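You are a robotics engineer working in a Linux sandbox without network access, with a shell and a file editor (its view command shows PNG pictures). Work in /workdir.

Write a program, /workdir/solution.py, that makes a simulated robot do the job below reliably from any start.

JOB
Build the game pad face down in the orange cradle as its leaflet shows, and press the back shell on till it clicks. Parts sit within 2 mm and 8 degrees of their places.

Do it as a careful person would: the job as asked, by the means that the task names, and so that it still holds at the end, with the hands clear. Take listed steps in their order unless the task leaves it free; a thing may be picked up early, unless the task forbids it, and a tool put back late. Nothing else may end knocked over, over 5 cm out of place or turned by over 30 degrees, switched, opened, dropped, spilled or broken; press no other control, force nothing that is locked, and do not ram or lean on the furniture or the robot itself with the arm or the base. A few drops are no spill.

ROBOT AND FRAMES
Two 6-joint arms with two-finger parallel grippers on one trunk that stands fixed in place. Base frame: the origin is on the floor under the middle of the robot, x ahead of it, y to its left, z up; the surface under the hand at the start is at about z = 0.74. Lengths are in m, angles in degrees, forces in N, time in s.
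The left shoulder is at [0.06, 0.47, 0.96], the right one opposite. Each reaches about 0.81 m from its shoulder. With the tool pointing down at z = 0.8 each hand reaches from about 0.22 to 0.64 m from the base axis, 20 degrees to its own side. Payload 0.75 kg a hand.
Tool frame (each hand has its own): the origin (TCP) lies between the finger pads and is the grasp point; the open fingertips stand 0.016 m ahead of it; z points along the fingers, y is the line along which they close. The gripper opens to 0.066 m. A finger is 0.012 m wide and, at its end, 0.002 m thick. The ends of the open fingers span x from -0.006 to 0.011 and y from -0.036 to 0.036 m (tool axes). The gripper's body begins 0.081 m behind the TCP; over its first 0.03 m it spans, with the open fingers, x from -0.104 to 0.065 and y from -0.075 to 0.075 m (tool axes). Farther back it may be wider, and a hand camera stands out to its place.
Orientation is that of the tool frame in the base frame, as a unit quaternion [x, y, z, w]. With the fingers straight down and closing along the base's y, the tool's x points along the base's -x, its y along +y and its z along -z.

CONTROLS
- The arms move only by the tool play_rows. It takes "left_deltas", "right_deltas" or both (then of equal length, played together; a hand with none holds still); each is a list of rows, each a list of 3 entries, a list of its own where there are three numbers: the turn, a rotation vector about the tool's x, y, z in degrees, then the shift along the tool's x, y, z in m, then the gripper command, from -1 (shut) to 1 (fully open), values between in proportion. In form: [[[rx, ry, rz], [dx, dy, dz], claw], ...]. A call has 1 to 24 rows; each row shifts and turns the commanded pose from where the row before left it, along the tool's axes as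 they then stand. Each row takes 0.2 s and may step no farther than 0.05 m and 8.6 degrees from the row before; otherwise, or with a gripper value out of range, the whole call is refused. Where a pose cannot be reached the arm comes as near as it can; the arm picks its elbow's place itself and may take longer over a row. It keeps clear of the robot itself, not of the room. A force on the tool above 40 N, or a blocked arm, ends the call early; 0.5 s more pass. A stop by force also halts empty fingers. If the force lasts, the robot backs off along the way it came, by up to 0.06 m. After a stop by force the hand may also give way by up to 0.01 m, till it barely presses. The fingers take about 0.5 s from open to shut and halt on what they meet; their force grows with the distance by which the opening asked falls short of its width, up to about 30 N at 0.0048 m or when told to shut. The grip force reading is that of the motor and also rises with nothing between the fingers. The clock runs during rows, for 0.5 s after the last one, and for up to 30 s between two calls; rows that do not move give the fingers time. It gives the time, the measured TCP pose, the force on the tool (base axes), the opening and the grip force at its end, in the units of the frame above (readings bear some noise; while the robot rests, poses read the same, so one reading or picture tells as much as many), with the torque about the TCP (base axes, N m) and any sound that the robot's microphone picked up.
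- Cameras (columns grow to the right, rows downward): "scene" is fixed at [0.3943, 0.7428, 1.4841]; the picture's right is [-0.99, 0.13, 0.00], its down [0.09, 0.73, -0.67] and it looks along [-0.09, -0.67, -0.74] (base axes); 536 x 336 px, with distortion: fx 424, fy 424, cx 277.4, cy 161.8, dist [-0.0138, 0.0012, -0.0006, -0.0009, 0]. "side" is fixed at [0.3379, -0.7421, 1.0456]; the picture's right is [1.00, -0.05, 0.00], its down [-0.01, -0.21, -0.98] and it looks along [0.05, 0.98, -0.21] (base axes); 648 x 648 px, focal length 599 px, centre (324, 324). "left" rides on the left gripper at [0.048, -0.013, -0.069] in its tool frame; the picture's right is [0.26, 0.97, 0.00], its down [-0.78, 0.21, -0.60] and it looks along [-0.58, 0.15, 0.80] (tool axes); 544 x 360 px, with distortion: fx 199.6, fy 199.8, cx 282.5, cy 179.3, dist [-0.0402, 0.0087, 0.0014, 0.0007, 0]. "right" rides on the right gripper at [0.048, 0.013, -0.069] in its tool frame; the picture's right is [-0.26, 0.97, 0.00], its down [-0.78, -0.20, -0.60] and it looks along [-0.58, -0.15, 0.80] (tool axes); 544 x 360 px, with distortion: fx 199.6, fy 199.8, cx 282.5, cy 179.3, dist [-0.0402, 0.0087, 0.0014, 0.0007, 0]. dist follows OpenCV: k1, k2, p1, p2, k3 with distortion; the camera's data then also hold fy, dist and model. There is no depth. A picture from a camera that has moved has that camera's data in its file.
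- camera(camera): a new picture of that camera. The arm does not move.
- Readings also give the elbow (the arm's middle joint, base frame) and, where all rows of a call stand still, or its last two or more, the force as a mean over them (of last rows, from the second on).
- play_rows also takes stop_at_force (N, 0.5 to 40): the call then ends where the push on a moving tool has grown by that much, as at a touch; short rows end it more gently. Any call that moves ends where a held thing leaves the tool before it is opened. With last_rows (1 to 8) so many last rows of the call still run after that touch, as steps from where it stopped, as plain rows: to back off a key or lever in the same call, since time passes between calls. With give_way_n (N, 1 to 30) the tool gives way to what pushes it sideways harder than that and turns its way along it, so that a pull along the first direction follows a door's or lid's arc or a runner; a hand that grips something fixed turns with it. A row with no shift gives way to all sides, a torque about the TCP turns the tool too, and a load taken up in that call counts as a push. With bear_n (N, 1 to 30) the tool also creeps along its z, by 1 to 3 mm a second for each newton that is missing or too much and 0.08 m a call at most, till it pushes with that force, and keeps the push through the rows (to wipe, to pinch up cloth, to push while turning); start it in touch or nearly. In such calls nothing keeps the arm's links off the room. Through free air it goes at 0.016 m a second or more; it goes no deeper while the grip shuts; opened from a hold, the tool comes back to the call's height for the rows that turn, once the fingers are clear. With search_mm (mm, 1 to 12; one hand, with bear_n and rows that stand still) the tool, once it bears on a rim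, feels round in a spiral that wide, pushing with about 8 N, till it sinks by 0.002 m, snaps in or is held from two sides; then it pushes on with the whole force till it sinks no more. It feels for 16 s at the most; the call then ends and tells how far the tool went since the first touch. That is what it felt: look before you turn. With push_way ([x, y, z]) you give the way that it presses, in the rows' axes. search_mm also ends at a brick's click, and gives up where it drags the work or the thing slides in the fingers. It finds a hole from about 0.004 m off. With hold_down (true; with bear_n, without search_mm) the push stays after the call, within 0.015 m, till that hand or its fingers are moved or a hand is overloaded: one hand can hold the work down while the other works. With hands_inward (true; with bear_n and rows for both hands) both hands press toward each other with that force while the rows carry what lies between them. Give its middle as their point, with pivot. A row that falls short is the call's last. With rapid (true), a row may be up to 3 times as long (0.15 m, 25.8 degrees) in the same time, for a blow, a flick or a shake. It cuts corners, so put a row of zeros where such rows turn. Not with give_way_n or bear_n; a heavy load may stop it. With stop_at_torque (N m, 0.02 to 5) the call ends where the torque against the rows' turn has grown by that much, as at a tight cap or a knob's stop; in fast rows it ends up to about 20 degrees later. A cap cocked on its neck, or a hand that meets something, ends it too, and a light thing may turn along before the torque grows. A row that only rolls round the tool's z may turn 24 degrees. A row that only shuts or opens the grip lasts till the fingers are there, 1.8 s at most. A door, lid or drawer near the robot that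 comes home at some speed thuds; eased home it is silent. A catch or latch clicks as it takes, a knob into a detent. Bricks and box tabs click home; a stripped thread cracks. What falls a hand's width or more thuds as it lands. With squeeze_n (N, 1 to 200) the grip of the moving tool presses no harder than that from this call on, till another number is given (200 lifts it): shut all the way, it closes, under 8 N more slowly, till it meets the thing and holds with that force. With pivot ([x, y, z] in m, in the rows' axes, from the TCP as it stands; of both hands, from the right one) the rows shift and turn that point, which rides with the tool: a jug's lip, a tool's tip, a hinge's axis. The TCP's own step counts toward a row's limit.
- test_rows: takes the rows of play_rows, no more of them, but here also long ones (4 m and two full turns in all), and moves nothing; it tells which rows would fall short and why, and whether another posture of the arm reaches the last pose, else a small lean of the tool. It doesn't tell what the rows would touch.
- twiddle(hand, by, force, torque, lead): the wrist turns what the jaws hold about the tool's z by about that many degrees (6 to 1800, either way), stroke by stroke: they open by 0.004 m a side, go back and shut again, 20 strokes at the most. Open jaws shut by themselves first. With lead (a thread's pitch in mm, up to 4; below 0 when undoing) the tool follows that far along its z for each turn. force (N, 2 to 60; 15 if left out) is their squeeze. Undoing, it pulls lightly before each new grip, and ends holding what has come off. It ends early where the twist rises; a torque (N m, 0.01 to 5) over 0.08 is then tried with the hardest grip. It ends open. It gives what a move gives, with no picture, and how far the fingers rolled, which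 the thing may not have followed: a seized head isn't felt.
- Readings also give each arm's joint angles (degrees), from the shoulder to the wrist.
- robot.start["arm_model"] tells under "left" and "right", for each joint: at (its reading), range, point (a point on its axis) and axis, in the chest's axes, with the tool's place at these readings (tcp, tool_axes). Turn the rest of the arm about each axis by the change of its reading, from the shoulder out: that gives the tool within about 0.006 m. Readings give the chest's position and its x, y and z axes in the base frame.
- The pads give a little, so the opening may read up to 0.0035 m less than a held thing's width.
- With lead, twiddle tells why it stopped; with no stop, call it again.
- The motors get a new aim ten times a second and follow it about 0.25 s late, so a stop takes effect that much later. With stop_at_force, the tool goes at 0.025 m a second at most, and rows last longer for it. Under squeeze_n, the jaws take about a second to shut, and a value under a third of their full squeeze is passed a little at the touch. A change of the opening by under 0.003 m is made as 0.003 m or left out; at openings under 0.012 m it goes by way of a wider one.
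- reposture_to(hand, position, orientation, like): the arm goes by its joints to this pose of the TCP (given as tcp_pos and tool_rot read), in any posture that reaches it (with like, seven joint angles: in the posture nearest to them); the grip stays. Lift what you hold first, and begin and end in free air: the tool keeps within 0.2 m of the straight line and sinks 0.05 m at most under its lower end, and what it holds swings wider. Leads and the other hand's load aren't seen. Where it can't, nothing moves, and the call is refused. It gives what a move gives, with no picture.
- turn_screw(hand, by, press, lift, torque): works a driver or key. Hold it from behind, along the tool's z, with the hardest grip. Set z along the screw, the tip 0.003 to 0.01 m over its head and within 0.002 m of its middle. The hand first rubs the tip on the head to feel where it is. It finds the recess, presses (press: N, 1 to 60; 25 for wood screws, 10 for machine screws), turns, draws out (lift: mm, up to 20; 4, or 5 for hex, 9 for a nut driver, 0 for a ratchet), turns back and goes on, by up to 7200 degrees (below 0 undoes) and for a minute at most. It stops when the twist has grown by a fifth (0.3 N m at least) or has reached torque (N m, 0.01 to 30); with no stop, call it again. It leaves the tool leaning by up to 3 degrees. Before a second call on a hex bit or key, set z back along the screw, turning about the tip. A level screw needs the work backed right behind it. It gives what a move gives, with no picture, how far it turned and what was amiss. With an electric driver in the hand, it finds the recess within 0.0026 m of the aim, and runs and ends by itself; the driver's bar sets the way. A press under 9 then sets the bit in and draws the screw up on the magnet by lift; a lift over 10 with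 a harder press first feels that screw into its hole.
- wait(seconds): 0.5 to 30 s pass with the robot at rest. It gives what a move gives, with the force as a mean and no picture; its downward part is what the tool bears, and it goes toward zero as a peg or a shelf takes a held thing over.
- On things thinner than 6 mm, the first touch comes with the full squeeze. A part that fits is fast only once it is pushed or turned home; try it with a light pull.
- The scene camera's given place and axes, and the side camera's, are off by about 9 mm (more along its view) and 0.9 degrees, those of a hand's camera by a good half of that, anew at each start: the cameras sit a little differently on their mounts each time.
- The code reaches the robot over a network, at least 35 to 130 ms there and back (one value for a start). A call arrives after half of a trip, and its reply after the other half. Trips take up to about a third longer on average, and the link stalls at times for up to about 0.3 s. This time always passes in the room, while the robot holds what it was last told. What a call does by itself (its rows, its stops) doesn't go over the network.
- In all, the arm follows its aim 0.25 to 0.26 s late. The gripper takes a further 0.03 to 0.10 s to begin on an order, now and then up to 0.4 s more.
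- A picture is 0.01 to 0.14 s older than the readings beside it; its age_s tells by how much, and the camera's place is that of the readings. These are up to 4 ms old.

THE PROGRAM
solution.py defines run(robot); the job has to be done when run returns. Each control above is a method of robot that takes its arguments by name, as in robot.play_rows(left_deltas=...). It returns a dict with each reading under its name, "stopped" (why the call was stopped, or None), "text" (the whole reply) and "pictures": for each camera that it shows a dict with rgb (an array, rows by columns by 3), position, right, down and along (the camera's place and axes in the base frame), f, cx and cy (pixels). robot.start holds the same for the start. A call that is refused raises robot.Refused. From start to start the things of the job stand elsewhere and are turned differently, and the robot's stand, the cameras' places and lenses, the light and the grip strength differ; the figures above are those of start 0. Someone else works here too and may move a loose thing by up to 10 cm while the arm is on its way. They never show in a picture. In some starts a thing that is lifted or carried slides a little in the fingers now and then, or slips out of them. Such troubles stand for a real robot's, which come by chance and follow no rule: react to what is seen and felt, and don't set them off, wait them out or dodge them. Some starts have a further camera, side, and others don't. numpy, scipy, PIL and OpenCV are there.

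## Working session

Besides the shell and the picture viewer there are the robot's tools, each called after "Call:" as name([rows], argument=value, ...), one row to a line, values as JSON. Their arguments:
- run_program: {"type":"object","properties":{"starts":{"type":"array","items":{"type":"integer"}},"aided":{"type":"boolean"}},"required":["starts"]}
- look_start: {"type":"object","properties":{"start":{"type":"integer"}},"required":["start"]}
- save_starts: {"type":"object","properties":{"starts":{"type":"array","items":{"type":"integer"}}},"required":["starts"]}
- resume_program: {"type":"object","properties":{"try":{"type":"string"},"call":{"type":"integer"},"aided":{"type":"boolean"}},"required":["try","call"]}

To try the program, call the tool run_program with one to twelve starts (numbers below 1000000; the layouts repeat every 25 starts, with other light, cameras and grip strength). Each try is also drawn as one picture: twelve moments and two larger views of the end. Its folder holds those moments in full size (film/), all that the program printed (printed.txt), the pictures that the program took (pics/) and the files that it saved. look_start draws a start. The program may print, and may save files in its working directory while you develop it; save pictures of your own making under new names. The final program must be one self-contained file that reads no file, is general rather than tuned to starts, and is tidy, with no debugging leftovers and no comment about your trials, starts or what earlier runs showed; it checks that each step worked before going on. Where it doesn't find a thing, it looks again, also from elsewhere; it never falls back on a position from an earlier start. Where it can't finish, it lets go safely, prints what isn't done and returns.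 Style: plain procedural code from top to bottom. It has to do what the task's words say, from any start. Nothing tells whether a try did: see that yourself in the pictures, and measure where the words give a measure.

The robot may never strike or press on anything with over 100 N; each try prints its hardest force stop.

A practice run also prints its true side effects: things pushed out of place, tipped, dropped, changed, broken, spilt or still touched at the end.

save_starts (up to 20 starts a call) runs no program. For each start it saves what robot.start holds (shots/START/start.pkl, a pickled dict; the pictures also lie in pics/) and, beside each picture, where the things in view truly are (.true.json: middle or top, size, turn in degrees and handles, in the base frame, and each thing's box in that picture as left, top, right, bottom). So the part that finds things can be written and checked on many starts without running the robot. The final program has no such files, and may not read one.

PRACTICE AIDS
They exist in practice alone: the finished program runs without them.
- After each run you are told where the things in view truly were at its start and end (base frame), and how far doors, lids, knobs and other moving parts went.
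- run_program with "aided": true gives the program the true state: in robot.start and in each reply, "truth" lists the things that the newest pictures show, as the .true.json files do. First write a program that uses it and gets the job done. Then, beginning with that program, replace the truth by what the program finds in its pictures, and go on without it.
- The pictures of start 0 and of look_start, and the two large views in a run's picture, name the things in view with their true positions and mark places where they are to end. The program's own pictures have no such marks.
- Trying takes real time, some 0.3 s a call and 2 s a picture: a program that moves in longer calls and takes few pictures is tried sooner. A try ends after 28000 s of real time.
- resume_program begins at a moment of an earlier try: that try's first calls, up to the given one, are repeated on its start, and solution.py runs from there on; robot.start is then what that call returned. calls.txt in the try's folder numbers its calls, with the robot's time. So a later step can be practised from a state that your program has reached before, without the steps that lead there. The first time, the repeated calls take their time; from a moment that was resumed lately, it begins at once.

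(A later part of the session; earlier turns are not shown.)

```bash
cd /workdir && cat src/i_job.py
```

```text
# ---------------------------------------------------------------- looking round

# Where a hand looks from: x, y toward its own side, z, and how far the tool leans back.
FIRST_ROUND = ((0.33, 0.15, 1.0, 15), (0.40, 0.2, 1.0, 12), (0.46, 0.15, 1.0, 2))
CLOSER_ROUND = ((0.52, 0.3, 0.94, -8), (0.40, 0.32, 0.93, 8), (0.28, 0.3, 0.93, 12), (0.27, 0.08, 0.92, 8),
                (0.35, 0.08, 0.92, 5), (0.42, 0.1, 0.92, 0), (0.5, 0.12, 0.92, -12))


def survey_pose(arm, x, y, z, lean):
    side = np.sign(SHOULDER[arm.hand][1])
    return shift(x, y * side, z) @ rot("y", lean) @ rot("z", -15 * side) @ DOWN


def survey_from(job, arm, spot):
    arm.claw = 1.0
    travel(job, arm, survey_pose(arm, *spot))
    view = look(job, arm)
    for part in sorted(job.parts, key=lambda part: (part.pose is None, -part.size.prod())):
        if part.pose is None:
            discover(job, view, part)
        elif not part.done:
            track(job, view, part, 0.85)
    note_mat(job, view)


def look_at(job, arm, part):
    """A picture of a loose part. One that was upset may lie in the assembly, so that is followed as well."""
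    view = look(job, arm)
    if part.upset:
        track(job, view, base_of(job, part))
    return view


def seek_at(job, arm, part, spot):
    """Look for a part at and round a spot on the table, from one side after another."""
    waist, arm.claw, shots = joints_for(arm.hand, spot @ DOWN)[0], 1.0, []
    for turn, distance, slant in ((0, 0.19, 42), (80, 0.13, 28), (0, 0.13, 28), (-80, 0.13, 28)):
        like = shift(*spot[:2, 3], 0.88) @ rot("z", waist) @ rot("y", -12) @ rot("z", turn) @ DOWN
        travel(job, arm, side_view(job, arm, spot[:3, 3] + 0.02 * UP, like, distance, slant))
        view = look_at(job, arm, part)
        if discover(job, view, part) or recognise(job, view, part, spot, 0.025):
            part.sure = False
            return
        shots.append(make_shot(job, view, part))
    if part.kind == "key" and part.upset:
        locate(job, part, shots[1:], spot)


def search(job, part):
    """Look for a part where it was last seen, then over the whole table, then closely at patches of its colour."""
    arms = sorted(job.arms, key=lambda arm: arm.parked)
    if part.pose is None and part.missed and not often_missed(part, part.missed[-1]):
        seek_at(job, arms[0], part, part.missed[-1])
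    for spots, arm in product((FIRST_ROUND, CLOSER_ROUND), arms):
        for spot in spots:
            if part.pose is None:
                survey_from(job, arm, spot)
    hints = part.hints
    while part.pose is None and hints:
        spot = max(hints, key=lambda hint: sum(apart(hint, other) < 0.025 for other in hints))
        hints = [hint for hint in hints if apart(hint, spot) > 0.025]
        seek_at(job, job.arms[int(spot[1, 3] < 0)], part, spot)
    return part.pose is not None


def find(job, part):
    """Search for a part. If that is in vain, start afresh and allow that it was knocked over."""
    if search(job, part):
        return True
    part.touched, part.upset, part.missed, part.hints = True, True, part.missed[-1:], []
    return search(job, part)


def side_view(job, arm, middle, like, nearest=0.14, slant=42):
    """A tool pose, turned about like this one, from which the camera sees a point closely and aslant."""
    maps, points = obstacles(job, None), hand_points(WIDEST)
    fingers = apply(arm.eye, points)
    fingers /= np.linalg.norm(fingers, axis=1, keepdims=True)
    distances, choices = nearest + np.array([0, 0.02, 0.04]), []
    for bearing, distance, tip in product(range(0, 360, 20), distances, (0, -15, 15, -30, 30)):
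        axes, way = like @ rot("y", tip), (rot("z", bearing) @ rot("y", slant))[:3, 2]
        pose = make_pose((axes @ inverse(arm.eye))[:3, :3], middle + distance * way) @ arm.eye
        ray = apply(arm.eye @ inverse(pose), middle) / distance
        if abs(ray[0]) < ray[2] and -0.6 < ray[1] / ray[2] < 0.35 and np.max(fingers @ ray) < np.cos(np.radians(14)):
            behind = job.bare[cells(middle - np.outer(np.arange(5, 45) * MM, way))]
            choices.append((strain(arm, shift(0, 0, -0.022) @ pose, points, maps) + 25 * distance + abs(tip) / 50
                            + norm(ray[:2]) - 2 * behind.mean() + bad_luck(job, pose), pose))
    cost, pose = min(choices, key=lambda choice: choice[0], default=(np.inf, None))
    return pose if cost < np.inf else like


def inspect(job, arm, part):
    """Look closely at a loose part. If it isn't where it was, seek it in the rest of the picture."""
    view, spot = look_at(job, arm, part), spot_under(part)
    share = 0.45 if part.upset and part.kind == "key" else min(share_for(part), 0.62)
    if not (part.sure and track(job, view, part, share) or recognise(job, view, part, spot)):
        part.sure = part.upset and not part.sure and track(job, view, part, share_for(part))
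        if not part.sure:
            note("MOVED", part.name, truth_of(part))  #dev
            job.failed.append(where(arm))
            lose(job, part)
            discover(job, view, part)
    note_stumps(job, view)
    return part.pose is not None


# ---------------------------------------------------------------- picking up

def hover_over(job, part):
    """Bring a hand over a part, with the part in plain view there. Gives the plan for taking it, or None."""
    arm, job.stumps[:] = None, False
    for _ in range(6):
        plan = make_plan(job, part)
        if plan is None:
            lose(job, part)
            return None
        hover = where(part) @ plan.grasp @ shift(0, 0, -0.04)
        if (plan.arm is arm and part.sure and angle_between(hover, where(arm)) < 12
                and norm(hover[:3, 3] - where(arm)[:3, 3]) < 0.02 and arm.claw == claw_for(plan.opening)):
            return plan
        arm = plan.arm
        if not part.sure and (part.size[0] < 0.1 or part.missed):
            arm.claw = 1.0
            travel(job, arm, side_view(job, arm, middle_of(part), hover))
        else:
            if arm.claw != claw_for(plan.opening):
                set_jaws(job, arm, plan.opening)
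            if not travel(job, arm, hover):
                job.failed.append(where(part) @ plan.grasp)
        if not inspect(job, arm, part):
            return None
    return None


def close_on(job, plan, part):
    """Shut the fingers on a part. False, with the fingers open again, if they don't hold it."""
    arm = plan.arm
    set_jaws(job, arm, 0, part.squeeze)
    note("closed", arm.opening * 1e3, "of", plan.width * 1e3, "force", job.reply[arm.hand + "_gripper_force"], job.reply[arm.hand + "_contact_force"])  #dev
    arm.empty_at = min(0.004, plan.width / 5)
    if not max(plan.width - 0.0045, arm.empty_at) < arm.opening < plan.width + 0.002:
        set_jaws(job, arm, plan.opening)
        return False
    planned = inverse(plan.grasp)
    slip = to_twist(shift(*-FINGERTIP) @ relative(job, arm, part)[0] @ plan.grasp @ shift(*FINGERTIP))
    held = shift(*FINGERTIP) @ from_twist(slip * (1, 1, 0, 1, 0, 1)) @ shift(*-FINGERTIP) @ planned
    suppose(job, part, held, grip_doubt(held, (2, 2, 1.5), (0.7, 0.2, 0.6)), arm)
    return True


def grip_doubt(held, degrees, millimetres):
    """Covariance of a held part's pose, from how it may turn and slide between the fingertips."""
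    change = adjoint(inverse(held) @ shift(*FINGERTIP - (0, 0, 0.002)))
    return change @ variance(degrees, millimetres) @ change.T


def pick_up(job, plan, part):
    """Take hold of a part and lift it a little. False, with the hand drawn back, if that fails."""
    arm, goal = plan.arm, where(part) @ plan.grasp
    top = max(apply(where(part), part.mesh.start)[:, 2].max(), TABLE_Z + STUMP_HEIGHT)
    nudge(job, arm, goal @ shift(0, 0, (top + 0.005 - tip_height(goal)) / goal[2, 2]))
    if track(job, look_at(job, arm, part), part, 0.45):
        goal, place, part.touched = where(part) @ plan.grasp, footprint(job, part), True
        sunk = TABLE_Z + 0.003 - tip_height(goal, arm.opening)
        gauge = make_gauge(shift(*FINGERTIP), (0.8, 1.5, 1.5), (1.0, 0.8, 1.0) if part.kind == "key" else 1.3)
        if settle(job, arm, shift(0, 0, max(sunk, 0)) @ goal, gauge, 5):
            if sunk > 0:
                nudge(job, arm, goal, touching=True)
                note("tips over table", (tip_height(where(arm)) - TABLE_Z) * 1e3, "part", height_over(part, shift(0, 0, TABLE_Z)), tilt_of(where(part)))  #dev
            if close_on(job, plan, part):
                job.free |= place
                part.missed.clear()
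                nudge(job, arm, shift(0, 0, 0.012) @ where(arm))
                watch_load(job, arm, part)
                return True
    note("FAILED PICK")  #dev
    job.failed += [goal, goal @ shift(*2 * FINGERTIP[:2], 0) @ rot("z", 180)]
    nudge(job, arm, goal @ shift(0, 0, -0.03))
    part.sure = False
    return False


# ---------------------------------------------------------------- putting down

def watch_load(job, arm, part):
    """Look at the assembly and at how the held part sits in the fingers, where it may have slid."""
    view = look(job, arm)
    for mark in [other for other in job.parts if other.done and other.kind == "pad"] + [base_of(job, part)]:
        track(job, view, mark)
    loosen(job, part, grip_doubt(part.pose, (0.5, 1, 0.5), (0.15, 0.05, 0.15)))
    if not track(job, view, part):
        note("SLIPPED?", truth_of(part))  #dev
        slide = grip_doubt(part.pose, (2, 6, 2), (2, 0.2, 2))
        loosen(job, part, slide)
        if not track(job, view, part, 0.75, 0.42):
            loosen(job, part, -slide)


def tool_for(part, pose, height=0.0):
    """The tool pose that holds a part so many millimetres over a pose."""
    return shift(0, 0, height * MM) @ pose @ inverse(part.pose)


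def easiest_turn(job, arm, part, pose, limit):
    """Of the turns of a held part that look alike at this pose, the one of least strain; None if over the limit."""
    maps, points = obstacles(job, part), hand_points(min(arm.opening + LEAVING_GAPE, WIDEST))
    costs = []
    for turn in alike_turns(part):
        tool = tool_for(part, pose @ turn)
        cost = strain(arm, tool, points, maps)
        if cost < limit:
            costs.append((cost + bad_luck(job, tool) + 0.002 * norm(joints_for(arm.hand, tool) - arm.q), turn))
    return min(costs, key=lambda entry: entry[0], default=(0, None))[1]


def load_gauge(part, play, height):
    """Gauge for a held part: within play (mm) sideways at its ends, within height (mm), and about level."""
    half = part.size / 2 / MM
    tilts = np.minimum(np.degrees(1.2 / half[1::-1]), 2.5)
    return make_gauge(part.pose, np.r_[tilts, min(np.degrees(1.4 * play / half[0]), 4)], (play, play, height))


def lower(job, arm, part, aim):
    """Lower a held part step by step. True if it has gone into its guides, False if something holds it up."""
    height = min(height_over(part, aim), part.gate + 0.5)
    while True:
        nudge(job, arm, tool_for(part, aim, max(height - 3, part.lowest)), touching=True)
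        before, height = height, height_over(part, aim)
        note("   lower", to_twist(inverse(aim) @ where(part)) * _U, job.reply[arm.hand + "_contact_force"])  #dev
        if height < part.let_go + 0.5 or height > before - 1:
            return height < part.inside


def feel_gate(job, part, seat):
    """The held part has come to rest on its guides: that tells its height better than the pictures do."""
    pose, matrix = relative(job, base_of(job, part), part)
    matrix, miss = pose[2:3, :3] @ matrix[3:], seat[2, 3] + (part.gate - 0.2) * MM - pose[2, 3]
    if miss ** 2 < 9 * (matrix @ job.doubt @ matrix.T).item() + MM ** 2:
        information = np.eye(1) / (0.5 * MM) ** 2
        correct(job, matrix, information, information[0] * miss, 0)


def feed_in(job, arm, part, seat):
    """Line a held part up, lower it, and feel for its guides where it rests on them. True once it is in them."""
    base = base_of(job, part)
    settle(job, arm, tool_for(part, where(base) @ seat, part.gate + 3), load_gauge(part, 1.5 * part.play, 2), 3)
    note("at gate", to_twist(inverse(where(base) @ seat) @ where(part)) * _U, truth_of(part))  #dev
    if lower(job, arm, part, where(base) @ seat):
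        return True
    if part.kind == "key" or height_over(part, where(base) @ seat) > part.gate + 0.5:
        feel_gate(job, part, seat)
    aim, outward = where(base) @ seat, rot("z", arm.q[0])[:3, 0] * MM
    level = height_over(part, aim)
    for offset in (-0.7, -1.8, -0.5, 0.7, 1.9):
        rub(job, arm, tool_for(part, shift(*offset * outward) @ aim, level))
        note("   rub", to_twist(inverse(aim) @ where(part)) * _U, job.reply[arm.hand + "_contact_force"])  #dev
        if height_over(part, aim) < level - 0.8:
            if lower(job, arm, part, aim):
                return True
            level = height_over(part, aim)
    return False


def height_over(part, pose):
    return float(where(part)[2, 3] - pose[2, 3]) / MM


def let_go(job, arm, part, parent):
    """Open the fingers a little and draw the hand back. What stays caught on them is set back and freed."""
    attach(job, part, parent)
    low, opening = where(arm), arm.opening + LEAVING_GAPE + 0.5 * MM if arm.opening < 0.05 else WIDEST
    for _ in range(3):
        set_jaws(job, arm, opening)
        if job.reply[arm.hand + "_gripper_force"] > 3.5:
            note("STILL SQUEEZING")  #dev
            set_jaws(job, arm, opening + 0.003)
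        nudge(job, arm, shift(0, 0, 0.015) @ where(arm) @ shift(0, 0, -0.015))
        set_jaws(job, arm, WIDEST)
        if arm.opening > 0.05:
            return
        note("WEDGED", arm.opening)  #dev
        opening = arm.opening - 0.004
        nudge(job, arm, shift(0, 0, 0.003) @ low, touching=True)


def put_down(job, plan, part):
    """Set a held part down: at the planned spot, or at a free one near by, or else where it came from."""
    arm, spot = plan.arm, plan.start
    spots = sorted(free_spots(job, part, [yaw_of(where(part))]), key=lambda free: apart(free, where(part)))
    for choice in ([] if plan.spot is None else [plan.spot]) + spots[:200:10]:
        turn = easiest_turn(job, arm, part, choice, 25 if choice is plan.spot else 8)
        if turn is not None:
            spot = choice @ turn
            break
    travel(job, arm, tool_for(part, spot, 12))
    watch_load(job, arm, part)
    nudge(job, arm, tool_for(part, spot, -1), touching=True)
    note("put down at", height_over(part, spot), truth_of(part))  #dev
    let_go(job, arm, part, None)
    part.sure = False


def put_in(job, plan, part):
    """Bring a held part into its seat and let go of it there. False, still holding it, if it won't go in."""
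    arm, base = plan.arm, base_of(job, part)

    def seating_turn():
        return easiest_turn(job, arm, part, shift(0, 0, part.let_go * MM) @ where(base) @ part.seat, plan.strain + 8)

    turn = seating_turn()
    if turn is None:
        return False
    seat = part.seat @ turn
    if part.size[0] > 0.1:
        aside = where(base)[:3, 1] * -0.045 * np.sign(where(base)[0, 1])
        travel(job, arm, shift(*aside) @ tool_for(part, where(base) @ seat, part.gate + 30))
        watch_load(job, arm, part)
        nudge(job, arm, tool_for(part, where(base) @ seat, part.gate + 20))
    else:
        travel(job, arm, tool_for(part, where(base) @ seat, part.gate + 22))
        watch_load(job, arm, part)
    for twist in (0, 1, -1, 0):
        twisted = seat @ rot("z", twist * np.degrees(2.4 * part.play * MM / max(part.size[0], 0.03)))
        nudge(job, arm, tool_for(part, where(base) @ twisted, part.gate + 7))
        watch_load(job, arm, part)
        if angle_between(part.pose, inverse(plan.grasp)) > 6 and seating_turn() is None:
            break
        entered = feed_in(job, arm, part, twisted)
        if base is job.shell:
            loosen(job, base, variance((0, 0, 0.3), (0.5, 0.5, 0)))
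        if entered:
            let_go(job, arm, part, base)
            return True
        nudge(job, arm, shift(0, 0, 0.005) @ where(arm), touching=True)
        loosen(job, part, grip_doubt(part.pose, (0.5, 3, 0.5), (0.3, 0.05, 0.3)))
    job.failed.append(where(base) @ seat @ plan.grasp)
    return False


def seen_in_place(job, view, part):
    """Follow a part at its seat. A key needs more proof: its empty hole, or itself askew in it, looks much alike."""
    if part.kind == "key":
        top = colour_at(view, part, circle(5), part.size[2] / MM)
        return top.sum() > 0.33 * sum(PAINT[part.paint]) and track(job, view, part, 0.82)
    return track(job, view, part) and (part.kind != "pad" or shows_contacts(view, part, world_in(view) @ where(part)))


def check_seat(job, arm, part):
    """Look from the side at a part that was let go at its seat. It is done if it is seen lying in it."""
    base, seat, hand, part.done = base_of(job, part), part.seat, where(arm), False
    for turn in (0, -60 * np.sign(arm.q[5])):
        top = apply(where(base) @ seat, part.size * UP)
        travel(job, arm, side_view(job, arm, top, hand @ rot("z", turn), 0.2 if part.kind == "lid" else 0.14))
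        view = look(job, arm)
        for height in (0, part.gate / 2, part.gate):
            suppose(job, part, shift(0, 0, height * MM) @ seat, variance((2, 2, 2), (0.5, 0.5, 1.5)), base)
            if height == 0:
                base.sure = track(job, view, job.cradle if part.kind == "lid" else base)
            part.sure = seen_in_place(job, view, part)
            if part.sure:
                miss = to_twist(inverse(seat) @ part.pose)
                part.done = norm(miss[3:]) < 0.0016 and norm(miss[:2] * part.size[1::-1]) < 0.003
                note("RESULT", part.name, part.done, miss * _U, truth_of(part))  #dev
                break
        if part.done:
            return True
    print("The", part.name, "is not seen lying in its seat.")
    if not part.sure:
        note("RESULT", part.name, "unseen", truth_of(part))  #dev
        lose(job, part)
    return False


def touch_top(job, arm, part, x=0.0):
    """Set the shut fingers down on a part that lies in the assembly."""
    maps, points, top = obstacles(job, part), hand_points(0), apply(where(part), (x, 0, part.size[2]))
    poses = [make_pose((rot("z", arm.q[0]) @ rot("y", -lean) @ rot("z", turn) @ DOWN)[:3, :3], top) @ shift(*-FINGERTIP)
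             for lean in range(0, 40, 5) for turn in (0, 90, -90)]
    pose = min(poses, key=lambda pose: strain(arm, pose, points, maps) + (tilt_of(DOWN @ pose) / 25) ** 2)
    arm.claw = -1.0
    travel(job, arm, shift(0, 0, 0.025) @ pose)
    track(job, look(job, arm), part if part.kind == "lid" else job.shell)
    pose = shift(*apply(where(part), (x, 0, part.size[2])) - top) @ pose
    nudge(job, arm, shift(0, 0, pose[2, 3] + FINGERTIP @ pose[2, :3] - tip_height(pose)) @ pose, touching=True)


def press_home(job, arm, lid):
    """Press on the back shell, harder and harder, until it clicks."""
    for x in (0, -0.04, 0.04):
        touch_top(job, arm, lid, x)
        way = joint_slopes(arm, arm.q)[3:] @ pressing(arm)
        way /= norm(way)
        for force in (14, 20, 26, 32):
            play(job, arm, [arm.command] * 8, bear_n=float(-force * where(arm)[2, :3] @ way), push_way=way.tolist())
            arm.in_step = False
            note("PRESS", x, force, job.reply[arm.hand + "_contact_force"], apply(inverse(where(lid)) @ where(arm), FINGERTIP) * 1e3)  #dev
            if "snap" in job.reply["text"] or "click" in job.reply["text"]:
                return True
    return False


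def read_rings(job, arm):
    """Give each button the hole whose ring has its colour. False if no view shows all four rings."""
    for tried, like in enumerate([where(arm)] + [survey_pose(arm, *spot) for spot in CLOSER_ROUND[:-4:-1]]):
        travel(job, arm, side_view(job, arm, apply(where(job.shell), (-0.045, 0, 0.009)), like))
        view = look(job, arm)
        track(job, view, job.shell)
        rings = tone([colour_at(view, job.shell, circle(14.8, *hole), 9.1) for hole in BUTTON_HOLES])
        misfit, order = min((norm(rings - tone([PAINT[paint] for paint in paints])), paints)
                            for paints in permutations(BUTTON_COLOURS))
        note("RINGS", order, misfit, tried)  #dev
        if misfit < 1.1 + 0.2 * tried:
            job.shell.mesh = make_mesh(front_shell_faces(order))
            for part in job.parts:
                if part.name.endswith("button"):
                    part.seat[:2, 3] = np.array(BUTTON_HOLES[order.index(part.paint)]) * MM
            return True
    return False


# ---------------------------------------------------------------- the job

MOST_TRIES = 20


def begin(robot):
    """Set up the two arms, the parts and the filter."""
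    arms, parts = [], make_parts()
    for index, hand in enumerate(HANDS):
        reading = read_pose(robot.start, hand)
        arms.append(SimpleNamespace(
            kind="arm", hand=hand, slot=len(ARM_DOUBT) * index + np.arange(len(ARM_DOUBT)),
            errors=np.zeros(len(ARM_DOUBT)), q=joints_for(hand, reading), command=reading, in_step=False,
            parked=False, opening=robot.start[hand + "_gripper_width"], claw=1.0, empty_at=0.0, eye_quality=-1.0,
            lead=LEAD.copy(), lead_doubt=np.diag(LEAD_DOUBT.ravel() ** 2), learnt_at=np.zeros(6)))
        calibrate_camera(arms[-1], robot.start["pictures"][hand])
    for index, part in enumerate(parts):
        part.slot = 2 * len(ARM_DOUBT) + 6 * index + np.arange(6)
    job = SimpleNamespace(robot=robot, reply=robot.start, arms=arms, parts=parts, cradle=parts[0],
                          shell=parts[1], bare=np.zeros(MAP_SIZE, bool), free=np.zeros(MAP_SIZE, bool),
                          stumps=np.zeros(MAP_SIZE, bool), failed=[], riders=[],
                          doubt=np.diag(np.r_[ARM_DOUBT, ARM_DOUBT, np.zeros(6 * len(parts))] ** 2))
    for arm in arms:
        correct(job, where(arm)[:3, :3] @ sensitivity(job, arm)[3:], np.diag(TCP_DOUBT ** -2), np.zeros(3), 0)
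    return job


def move_part(job, plan, part):
    """Carry out one plan. True if the part was let go at its seat."""
    try:
        if not pick_up(job, plan, part):
            return False
        if plan.spot is None and put_in(job, plan, part):
            return True
        put_down(job, plan, part)
    except Dropped:
        print("The", part.name, "has slipped out of the fingers.")
        note("LOST", part.name, truth_of(part))  #dev
        let_go(job, plan.arm, part, None)
        if apart(where(part), where(base_of(job, part)) @ part.seat) < 0.004:
            return True
        lose(job, part)
    return False


def review(job, arm, latest):
    """Look over the assembly again. What has left its seat is no longer done, unless a lost part may hide it."""
    arm.claw = 1.0
    travel(job, arm, side_view(job, arm, middle_of(job.shell), survey_pose(arm, *FIRST_ROUND[-1]), 0.16))
    view, riders = look(job, arm), [part for part in job.parts if part.done and part.parent is job.shell]
    job.shell.sure = track(job, view, job.shell)
    unseen = [part for part in riders if not seen_in_place(job, view, part)]
    note("REVIEW", job.shell.sure, [part.name for part in unseen if lies_open(job, part)])  #dev
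    if job.shell.sure or check_seat(job, arm, job.shell):
        for part in unseen[::-1]:
            if latest.pose is not None and lies_open(job, part):
                check_seat(job, arm, part)
        return
    job.riders = riders + [latest] * (not latest.done and (latest.pose is None or latest.parent is job.shell))
    for part in job.riders:
        part.done = False
        suppose(job, part, None, 0)


def lies_open(job, part):
    return clearance(height_map(job, part), apply(where(part), [part.size * UP])) > -MM


def restore_riders(job):
    """The front shell is back in the cradle: until they are looked at, take the parts it held to be in it."""
    while job.riders:
        part = job.riders.pop()
        part.done = True
        suppose(job, part, part.seat, variance(1, 0.5), job.shell)


def advance(job, part):
    """One try at bringing a part into its seat, or to a spot from which it can get there."""
    plan = hover_over(job, part)
    if plan is None:
        return
    if not (move_part(job, plan, part) and check_seat(job, plan.arm, part)):
        if plan.spot is None and part.kind in ("key", "pad", "board"):
            review(job, plan.arm, part)
        return
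    job.failed.clear()
    if part.kind == "lid":
        part.done = press_home(job, plan.arm, part)
    elif part is job.shell and not job.riders:
        part.done = read_rings(job, plan.arm)
    elif part is job.shell or still_to_do(job)[0].kind in ("pad", "board"):
        restore_riders(job)
        review(job, plan.arm, part)


def look_round(job):
    """Get a first view of the table with both hands. False if the cradle can't be found."""
    for arm, spot in product(job.arms[::-1], FIRST_ROUND):
        survey_from(job, arm, spot)
    if not search(job, job.cradle):
        return False
    if yaw_of(job.cradle.pose) > 0:
        job.shell.seat = job.shell.seat @ rot("z", 180)
    return True


def still_to_do(job):
    return [part for part in job.parts if part is not job.cradle and not part.done]


def assemble(job):
    """Fit the parts in the leaflet's order, until all are in or one can't be found or fitted."""
    while still_to_do(job):
        part = still_to_do(job)[0]
        if not part.tries: checkpoint(job, part)  #dev
        part.tries += 1
        if part.tries > MOST_TRIES or not find(job, part):
            return
        advance(job, part)


def run(robot):
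    job = begin(robot)
    if look_round(job):
        assemble(job)
    for arm in job.arms:
        if not arm.parked:
            travel(job, arm, PARK[arm.hand])
    if still_to_do(job):
        print("The game pad is not finished. Not fitted:", ", ".join(part.name for part in still_to_do(job)))
    else:
        print("The game pad is built and its back shell has clicked home.")
```

```bash
cd /workdir && cat src/g_moving.py
```

```text
# ---------------------------------------------------------------- what the hands must keep clear of

STAND_FRONT, STAND_TOP = 0.175, 0.835


@cache
def hand_points(opening):
    """Points on the fingers and on the gripper's body, with its camera and room to draw back, in the tool's frame."""
    outline = ((52, -62), (66, -73), (68, -95), (68, -120), (64, -145), (40, -175), (0, -200),
               (-110, -170), (-110, -130), (-110, -88), (-70, -84))
    points = [[(x, y, -73) for x in (-35, 0, 35) for y in np.linspace(-78, 78, 7)],
              [(x, y, z) for x, z in outline for y in (-25, 0, 25)]]
    for side in (1, -1):
        rings = [at_height(*level) for level in finger_levels(opening, side)]
        rings += [rings[-1] + share * (rings[-2] - rings[-1]) for share in (0.1, 0.2, 0.35, 0.5, 0.75)]
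        points += rings + [(ring + np.roll(ring, 1, axis=0))[::2] / 2 for ring in rings]
    return np.vstack(points) * MM


def cells(points):
    return tuple(np.clip(np.rint((points[:, :2] - MAP_CORNER) / MM), 0, MAP_SIZE - 1).astype(int).T)


def height_map(job, without=None):
    """How high the robot's stand and the known parts reach over each square millimetre."""
    heights = np.full(MAP_SIZE, TABLE_Z, np.float32)
    heights[:int((STAND_FRONT - MAP_CORNER[0]) / MM)] = STAND_TOP
    lens = SimpleNamespace(focal=10 / MM, centre=np.array([110, 110]))
    for part in job.parts:
        if part.pose is not None and part is not without:
            row, column = np.clip(np.ravel(cells(where(part)[None, :3, 3])), 110, MAP_SIZE - 110)
            above = shift(*(MAP_CORNER + (row * MM, column * MM)), TABLE_Z + 10) @ rot("z", -90) @ DOWN
            near = render(lens, [(TARGET, part.mesh, inverse(above) @ where(part))], np.zeros(2), (220, 220)).near
            window = heights[row - 110:row + 110, column - 110:column + 110]
            np.maximum(window, TABLE_Z + 10 - 1 / np.maximum(near, 0.1), out=window)
    return heights


def widened(heights, millimetres):
    return cv2.dilate(heights, np.ones((2 * millimetres + 1,) * 2, np.uint8))


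def clearance(heights, points):
    return float(np.min(points[:, 2] - heights[cells(points)]))


# ---------------------------------------------------------------- moving the arms

# A joint stays put until its command leads it by sag + friction. Per joint (degrees): a constant, the sag per
# load, the friction, and the friction per load. These are refined with every move. GIVE: how soft each one is.
LEAD = np.array([[0, 0, 0.22, 0], [0, -1.2, 0.2, 0.5], [0, -1.2, 0.15, 0.4],
                 [0, -8, 0.17, 0], [0, -8, 0.2, 0], [0, 0, 0.27, 0]], float)
LEAD_DOUBT = np.array([[0.05, 0, 0.1, 0], [0.2, 0.3, 0.1, 0.2], [0.2, 0.4, 0.1, 0.2],
                       [0.2, 6, 0.1, 2], [0.2, 6, 0.1, 2], [0.1, 0, 0.1, 0]])
GIVE = np.array([1, 1, 1, 5, 5, 5])
COMMAND_SCATTER = twist_scale(0.17, 0.5)
PARK = {"left": shift(0.3, 0.42, 1.0) @ DOWN, "right": shift(0.3, -0.42, 1.0) @ DOWN}


class Dropped(Exception):
    """The held part has slipped out of the fingers."""


def read_pose(reply, hand):
    return make_pose(Rotation.from_quat(reply[hand + "_tool_rot"]).as_matrix(), reply[hand + "_tcp_pos"])


def take_readings(job, reply):
    job.reply = reply
    for arm in job.arms:
        arm_moved(job, arm, joints_for(arm.hand, read_pose(reply, arm.hand)))
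        arm.opening = reply[arm.hand + "_gripper_width"]


def row_between(start, end, claw):
    step = to_twist(inverse(start) @ end)
    return [np.degrees(step[:3]).round(2).tolist(), step[3:].round(4).tolist(), claw]


def play(job, arm, poses, **options):
    """Take the arm's command through these poses. False if the robot cut the move short."""
    rows = []
    for pose in poses:
        while True:
            step = to_twist(inverse(arm.command) @ pose)
            pieces = np.ceil(max(np.degrees(norm(step[:3])) / 8.5, norm(step[3:]) / 0.049, 1))
            rows.append(row_between(np.eye(4), from_twist(step / pieces), arm.claw))
            arm.command = arm.command @ from_twist(np.r_[np.radians(rows[-1][0]), rows[-1][1]])
            if pieces == 1:
                break
    for first in range(0, len(rows), 24):
        take_readings(job, job.robot.play_rows(**{arm.hand + "_deltas": rows[first:first + 24]}, **options))
        cut_short = job.reply["stopped"] or "out of reach" in job.reply["text"]
        if cut_short:
            note("STOP", job.reply["stopped"])  #dev
            arm.command, arm.in_step = forward(arm.hand, arm.q + friction(arm, arm.q)[0]), False
            break
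    if load_of(job, arm) and (arm.opening < arm.empty_at or "left the tool" in job.reply["text"]):
        raise Dropped
    return not cut_short


def friction(arm, q):
    """For each joint the lead of the command at which it hangs slack, and the further lead at which it moves."""
    loads = gravity_loads(q)
    return arm.lead[:, 0] + arm.lead[:, 1] * loads, np.maximum(arm.lead[:, 2] + arm.lead[:, 3] * np.abs(loads), 0.05)


def joint_slopes(arm, q):
    return slopes_of(lambda angles: forward(arm.hand, angles), q)


def learn_friction(arm, ways):
    """Refine the arm's leads from where it has come to rest, its joints having last turned these ways (-1 to 1)."""
    loads = gravity_loads(arm.q)
    terms = (np.eye(6)[..., None] * np.c_[np.ones(6), loads, ways, ways * np.abs(loads)]).reshape(6, -1)
    scatter = np.linalg.inv(joint_slopes(arm, arm.q)) * COMMAND_SCATTER
    noise = scatter @ scatter.T + np.diag((0.04 + friction(arm, arm.q)[1] * (1.08 - np.abs(ways))) ** 2)
    arm.lead_doubt[::4, ::4] += np.eye(6) * (0.01 + 0.01 * min(norm(arm.q - arm.learnt_at), 10)) ** 2
    shared = arm.lead_doubt @ terms.T
    gain = shared @ np.linalg.inv(terms @ shared + noise)
    miss = joints_for(arm.hand, arm.command) - arm.q - terms @ arm.lead.ravel()
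    note_lead(arm, ways, miss)  #dev
    arm.lead += (gain @ miss).reshape(6, 4) / max(1, np.abs(miss).max())
    arm.lead_doubt -= gain @ shared.T
    arm.learnt_at = arm.q


def get_in_step(job, arm):
    """In free air, give the arm an absolute command, so that the program knows what it is aiming at."""
    pose = forward(arm.hand, arm.q + friction(arm, arm.q)[0])
    try:
        take_readings(job, job.robot.reposture_to(hand=arm.hand, position=pose[:3, 3].tolist(),
                                                  orientation=Rotation.from_matrix(pose[:3, :3]).as_quat().tolist()))
    except job.robot.Refused:
        return
    arm.command, arm.in_step = pose, True


def claw_for(opening):
    return float(np.clip(opening / 0.033 - 1, -1, 1))


def set_jaws(job, arm, opening, squeeze=200):
    arm.claw = claw_for(opening)
    play(job, arm, [arm.command], squeeze_n=squeeze)


def route(job, arm, goal, margin):
    """Tool poses, a row apart, that lead to the goal with this margin over everything on the way."""
    load, start = load_of(job, arm), where(arm)
    heights, points = widened(height_map(job, load), 12), hand_points(arm.opening)
    if load:
        points = np.vstack([points, apply(load.pose, np.vstack([load.mesh.start, load.mesh.middle]))])
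    angles = np.linspace(joints_for(arm.hand, start), joints_for(arm.hand, goal), 41)
    wrists = np.linspace(apply(start, (0, 0, -HAND_LENGTH)), apply(goal, (0, 0, -HAND_LENGTH)), 41)
    poses = [make_pose(forward(arm.hand, q)[:3, :3], wrist) @ shift(0, 0, HAND_LENGTH)
             for q, wrist in zip(angles, wrists)]
    places = np.array([pose[:2, 3] for pose in poses])
    needed = np.array([max(0, margin - clearance(heights, apply(pose, points))) for pose in poses])
    lifts = np.max(needed - 0.5 * np.linalg.norm(places - places[:, None], axis=2), axis=1)
    poses = ([shift(0, 0, lift) @ start for lift in np.arange(0, lifts[0], 0.002)]
             + [shift(0, 0, lift) @ pose for lift, pose in zip(lifts, poses)]
             + [shift(0, 0, lift) @ goal for lift in np.arange(0, lifts[-1], 0.002)[::-1]])
    effort = np.cumsum([0] + [max(angle_between(a, b) / 7.5, norm(a[:3, 3] - b[:3, 3]) / 0.035, 1e-6)
                              for a, b in zip(poses, poses[1:])])
    pace = np.cumsum([0.25, 0.6] + [1] * int(np.ceil(max(effort[-1] - 1.7, 0))) + [0.6, 0.25])
    stops = np.minimum(np.interp(pace / pace[-1] * effort[-1], effort, np.arange(len(poses))), len(poses) - 1.000001)
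    return [poses[int(stop)] @ from_twist(stop % 1 * to_twist(inverse(poses[int(stop)]) @ poses[int(stop) + 1]))
            for stop in stops]


def travel(job, arm, goal):
    """Move through free air to a tool pose, after parking the other arm. False if it doesn't get there."""
    for other in job.arms:
        if other is not arm and not other.parked and goal is not PARK[arm.hand]:
            travel(job, other, PARK[other.hand])
    for margin in (0.02, 0.045):
        if not arm.in_step:
            low = clearance(height_map(job, load_of(job, arm)), apply(where(arm), hand_points(arm.opening)))
            if low < 0.04:
                play(job, arm, [shift(0, 0, lift) @ arm.command for lift in (0.01, 0.025, 0.04)])
            get_in_step(job, arm)
        path = np.array([arm.q] + [motor_angles(arm, pose) for pose in route(job, arm, goal, margin)])
        commands = []
        for q, step in zip(path[1:], np.diff(path, axis=0)):
            slack, band = friction(arm, q)
            commands.append(forward(arm.hand, q + slack + band * np.tanh(step / 0.05)))
        arrived = play(job, arm, commands + commands[-1:])
        arm.parked = arrived and goal is PARK[arm.hand]
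        if arrived:
            learn_friction(arm, np.tanh((path[-1] - path[-2]) / 0.3))
            return True
    return False


def make_gauge(frame, degrees, millimetres):
    """Matrix that gives a twist of the tool a length over 1 where this frame in it strays by more than these."""
    return adjoint(inverse(frame)) / twist_scale(degrees, millimetres)[:, None]


def nudge(job, arm, goal, touching=False):
    """One short, straight move. Gives how far (mm) the fingertips have stayed above the goal."""
    wanted = motor_angles(arm, goal)
    slopes, (slack, band), step = joint_slopes(arm, wanted), friction(arm, wanted), wanted - arm.q
    length = max(norm(slopes[3:] @ step) / 0.012, np.degrees(norm(slopes[:3] @ step)) / 4)
    shares = np.sin(np.linspace(0, np.pi / 2, int(1.5 * length) + 2)) if length > 0.25 else [1]
    ways = np.tanh(1.5 * step / np.linalg.norm(np.linalg.inv(slopes) * COMMAND_SCATTER, axis=1))
    play(job, arm, [forward(arm.hand, wanted + slack + ways * band + (share - 1) * step) for share in shares])
    short = (apply(where(arm), FINGERTIP) - apply(goal, FINGERTIP))[2] / MM
    if arm.in_step and not touching and short < 2:
        learn_friction(arm, ways)
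    note("  nudge", step, "miss", (apply(where(arm), FINGERTIP) - apply(goal, FINGERTIP)) * 1e3)  #dev
    return short


def settle(job, arm, goal, gauge, tries):
    """Nudge the tool until it is at the goal, as near as the gauge asks. False if something holds it up."""
    held_up = 0
    for done in range(tries):
        if norm(gauge @ to_twist(inverse(goal) @ where(arm))) < 1 + 0.5 * done / tries:
            break
        held_up = held_up + 1 if nudge(job, arm, goal) > 2.5 else 0
        if held_up == 2 or not arm.in_step:
            return False
    return True


def pressing(arm):
    """The lead of the joints' commands, per metre of depth, with which the soft arm pushes straight down."""
    fall = -where(arm)[2, :3] @ joint_slopes(arm, arm.q)[3:]
    return GIVE * fall / (GIVE * fall @ fall)


def rub(job, arm, goal):
    """Slide toward a tool pose while pressing down lightly and swinging from side to side."""
    press, (slack, band) = 2.5 * MM * pressing(arm), friction(arm, arm.q)
    path = np.linspace(arm.q, motor_angles(arm, goal), 9)
    path[1::2, 0] += np.degrees(1.7 * MM / norm(goal[:2, 3] - SHOULDER[arm.hand][:2])) * np.array([1, -1, 1, -1])
    ways, commands = np.sign(press), []
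    for q, step in zip(path[1:], np.diff(path, axis=0)):
        ways = np.clip(ways + step / 0.01, -1, 1)
        commands.append(forward(arm.hand, q + slack + press + band * ways))
    play(job, arm, commands)
```

```bash
cd /workdir; ls runs | tail -5
```

```text
src035: menu keys own gate/inside; run 034 aided 12/12 (423-434)
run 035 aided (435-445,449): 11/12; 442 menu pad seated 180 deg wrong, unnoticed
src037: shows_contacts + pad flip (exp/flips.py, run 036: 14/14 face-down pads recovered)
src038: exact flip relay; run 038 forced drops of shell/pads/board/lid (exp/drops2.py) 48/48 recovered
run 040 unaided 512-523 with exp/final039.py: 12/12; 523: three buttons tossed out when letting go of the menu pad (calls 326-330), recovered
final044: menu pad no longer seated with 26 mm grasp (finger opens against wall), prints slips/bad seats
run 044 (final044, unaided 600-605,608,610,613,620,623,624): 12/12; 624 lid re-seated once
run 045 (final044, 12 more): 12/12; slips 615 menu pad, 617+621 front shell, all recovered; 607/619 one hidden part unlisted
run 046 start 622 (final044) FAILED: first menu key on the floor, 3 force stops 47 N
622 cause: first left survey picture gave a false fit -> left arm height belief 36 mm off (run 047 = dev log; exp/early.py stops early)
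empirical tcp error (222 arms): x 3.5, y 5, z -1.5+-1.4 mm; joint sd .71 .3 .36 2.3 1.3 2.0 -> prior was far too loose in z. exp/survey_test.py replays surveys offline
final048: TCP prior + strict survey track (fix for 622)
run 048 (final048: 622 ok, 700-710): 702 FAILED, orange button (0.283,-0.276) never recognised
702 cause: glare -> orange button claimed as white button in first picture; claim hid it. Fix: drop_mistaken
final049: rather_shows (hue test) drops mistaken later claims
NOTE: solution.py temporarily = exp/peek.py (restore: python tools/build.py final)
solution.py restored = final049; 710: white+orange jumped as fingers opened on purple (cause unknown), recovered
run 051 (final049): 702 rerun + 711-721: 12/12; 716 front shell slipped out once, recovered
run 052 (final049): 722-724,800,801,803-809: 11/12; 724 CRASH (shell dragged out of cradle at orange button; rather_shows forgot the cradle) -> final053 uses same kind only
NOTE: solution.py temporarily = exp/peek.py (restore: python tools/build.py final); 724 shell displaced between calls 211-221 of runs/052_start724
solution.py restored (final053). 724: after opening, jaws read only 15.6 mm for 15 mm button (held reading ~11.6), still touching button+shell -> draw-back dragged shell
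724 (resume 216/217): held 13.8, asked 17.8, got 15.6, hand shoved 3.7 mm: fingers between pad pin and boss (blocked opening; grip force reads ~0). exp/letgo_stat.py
052_start807
052_start808
052_start809
053_start724
054_start724
```

```bash
cd /workdir && grep -n "def make_parts" -B22 -A40 src/c_models.py | cut -c1-130; grep -n "def front_shell_faces" -A32 src/c_models.py | cut -c1-130
```

```text
100-# Lengths in mm. bite: how far the fingertips pass the point gripped; floor: the lowest they may come, over the
101-# part's foot; play: how well it is lined up over its guides. Heights over the seat: it meets the guides at gate,
102-# surely is in them below inside, is released at let_go and is never aimed under lowest. squeeze: the grip in N.
103-KINDS = {
104-    "cradle": {},
105-    "shell": dict(bite=4, floor=3, play=1.0, gate=6.4, inside=3.5, let_go=0.8, lowest=-1.2, squeeze=25),
106-    "key": dict(bite=3.5, floor=5, play=0.5, gate=12.4, inside=9.6, let_go=7.7, lowest=6.8, squeeze=30),
107-    "pad": dict(bite=2.5, floor=-1.5, play=0.7, gate=4.6, inside=2.8, let_go=1.5, lowest=-0.5, squeeze=10),
108-    "board": dict(bite=3, floor=3.5, play=0.7, gate=6.9, inside=3.5, let_go=1, lowest=-1, squeeze=20),
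109-    "lid": dict(bite=4, floor=4, play=0.5, gate=2.6, inside=1.9, let_go=1.3, lowest=-0.7, squeeze=25),
110-}
111-
112-
113-def make_part(name, kind, faces, turns, seat, grips, **own_heights):
114-    """turns: how many turns about z look alike; grips: (x, y, z, turn of the hand, width)."""
115-    mesh = make_mesh(faces)
116-    return SimpleNamespace(name=name, kind=kind, mesh=mesh, paint=faces[0][0], size=np.ptp(mesh.start, axis=0),
117-                           turns=turns, seat=shift(*np.array(seat) * MM), grips=grips, pose=None, parent=None,
118-                           sure=False, touched=False, upset=False, done=False, tries=0, missed=[], hints=[],
119-                           **{**KINDS[kind], **own_heights})
120-
121-
122:def make_parts():
123-    """The cradle, then the parts in the order of the leaflet."""
124-    across = [(x, 0, 9, turn, 58) for turn in (0, 180) for x in (0, -20, 20, -38, 38)]
125-    pins = (0, 19), (0, -19)
126-    sides = [(0, y, 1, 90, 38) for y in (0, -6, 6, -10, 10)] + [(x, 0, 1, 0, 46) for x in (0, -8, 8)]
127-    menu_key = key_faces("yellow", box(11.4, 5.2), box(15, 9.4), 11.4, 13.8)
128-    return [
129-        make_part("cradle", "cradle", cradle_faces(), 2, (0, 0, 0), []),
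130-        make_part("front shell", "shell", front_shell_faces(["steel"] * 4), 1, (0, 0, 11), across),
131-        *[make_part(name, "key", menu_key, 2, (x, -11, -2.5), [(0, 0, 12.6, 0, 9.4), (0, 0, 12.6, 90, 15)],
132-                    gate=11.4, inside=8.4) for name, x in (("first menu key", -9.5), ("second menu key", 9.5))],
133-        make_part("direction key", "key", key_faces("black", cross(25.3, 8.3), circle(30, corners=32), 12.4, 14.6),
134-                  4, (45, 0, -3.5), [(0, 0, 13.5, turn, 30) for turn in range(0, 90, 15)]),
135-        *[make_part(colour + " button", "key", button_faces(colour), 24, (0, 0, -3.3), [(0, 0, 13.4, 0, 15)])
136-          for colour in BUTTON_COLOURS],
137-        make_part("menu contact pad", "pad", pad_faces("pink", 36, 26, ((12, 8), (-12, 8)), ((9.5, -6), (-9.5, -6))),
138-                  1, (0, -5, 11.5), [(0, y, 1, turn, 36) for y in (6.5, 3, 0, -4) for turn in (90, 270)]
139-                  + [(x, 0, 1, turn, 26) for x in (0, -7, 7) for turn in (0, 180)]),
140-        make_part("direction contact pad", "pad", pad_faces("grey", 38, 46, pins, circle(2, corners=4) * (10, 9.5)),
141-                  2, (45, 0, 11.5), sides),
142-        make_part("button contact pad", "pad", pad_faces("lime", 38, 46, pins, box(20, 20)), 2, (-45, 0, 11.5), sides),
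143-        make_part("circuit board", "board", board_faces(), 1, (0, 0, 16.1),
144-                  [(0, 11, 7, turn, 27.8 if turn % 180 else 13.8) for turn in range(0, 360, 90)]),
145-        make_part("back shell", "lid", back_shell_faces(), 2, (0, 0, 14), across[:5]),
146-    ]
147-
19:def front_shell_faces(ring_colours):
20-    inside = rounded(159.1, 49.1, 8.4)
21-    round_holes = [circle(12, x, y) for x, y in BUTTON_HOLES]
22-    menu_holes = [box(12.45, 6.05, x, -11) for x in (-9.5, 9.5)]
23-    cross_holes = [cross(26.7, 9.7, 45)]
24-    faces = (slab("navy", rounded(168, 58.1, 12.9), 0, 14, [inside])
25-             + slab("navy", rounded(162.2, 52.3, 10), 14, 16.6, [inside])
26-             + slab("navy", inside, 0, 3, round_holes + menu_holes + cross_holes)
27-             + slab("navy", rounded(38, 38, 1.5, -45), 3, 8.9, round_holes)
28-             + slab("navy", rounded(38, 12, 1.5, 0, -11), 3, 8.9, menu_holes)
29-             + slab("navy", rounded(32, 32, 1.5, 45), 3, 8.9, cross_holes))
30-    for colour, (x, y), hole in zip(ring_colours, BUTTON_HOLES, round_holes):
31-        faces += slab(colour, circle(17.7, x, y), 8.9, 9.1, [hole])
32-    for x, y in ((45, 19), (45, -19), (-45, 19), (-45, -19), (12, 3), (-12, 3)):
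33-        faces += pin(x, y, 5.6, 11.5, 3.15, 12.3, 16.1)
34-    return faces + pin(72, 6, 8, 16.1, 4, 21, 23) + pin(-72, 6, 8, 16.1, 4, 21, 23)
35-
36-
37-def guide(length, width, x, y, outward):
38-    """A block of the cradle with its inner top edge cut away."""
39-    foot, (dx, dy) = box(length, width, x, y), 2.5 * np.array(outward)
40-    top = box(length - abs(dx), width - abs(dy), x + dx / 2, y + dy / 2)
41-    return loft("cradle", [(foot, 5), (foot, 14.3), (top, 17.4)])
42-
43-
44-def cradle_faces():
45-    faces = slab("cradle", rounded(200, 84, 6), 0, 5)
46-    for end in (-1, 1):
47-        faces += slab("cradle", box(18, 58, 75 * end), 5, 11) + slab("cradle", box(6, 6.6, 0, 25.6 * end), 5, 11)
48-        faces += guide(7, 28, 88 * end, 0, (end, 0))
49-        for side in (-1, 1):
50-            faces += slab("steel", circle(5.6, 93.1 * end, 34 * side, 16), 5, 6.2)
51-            faces += guide(16, 7, 64.1 * end, 33 * side, (0, side))
```

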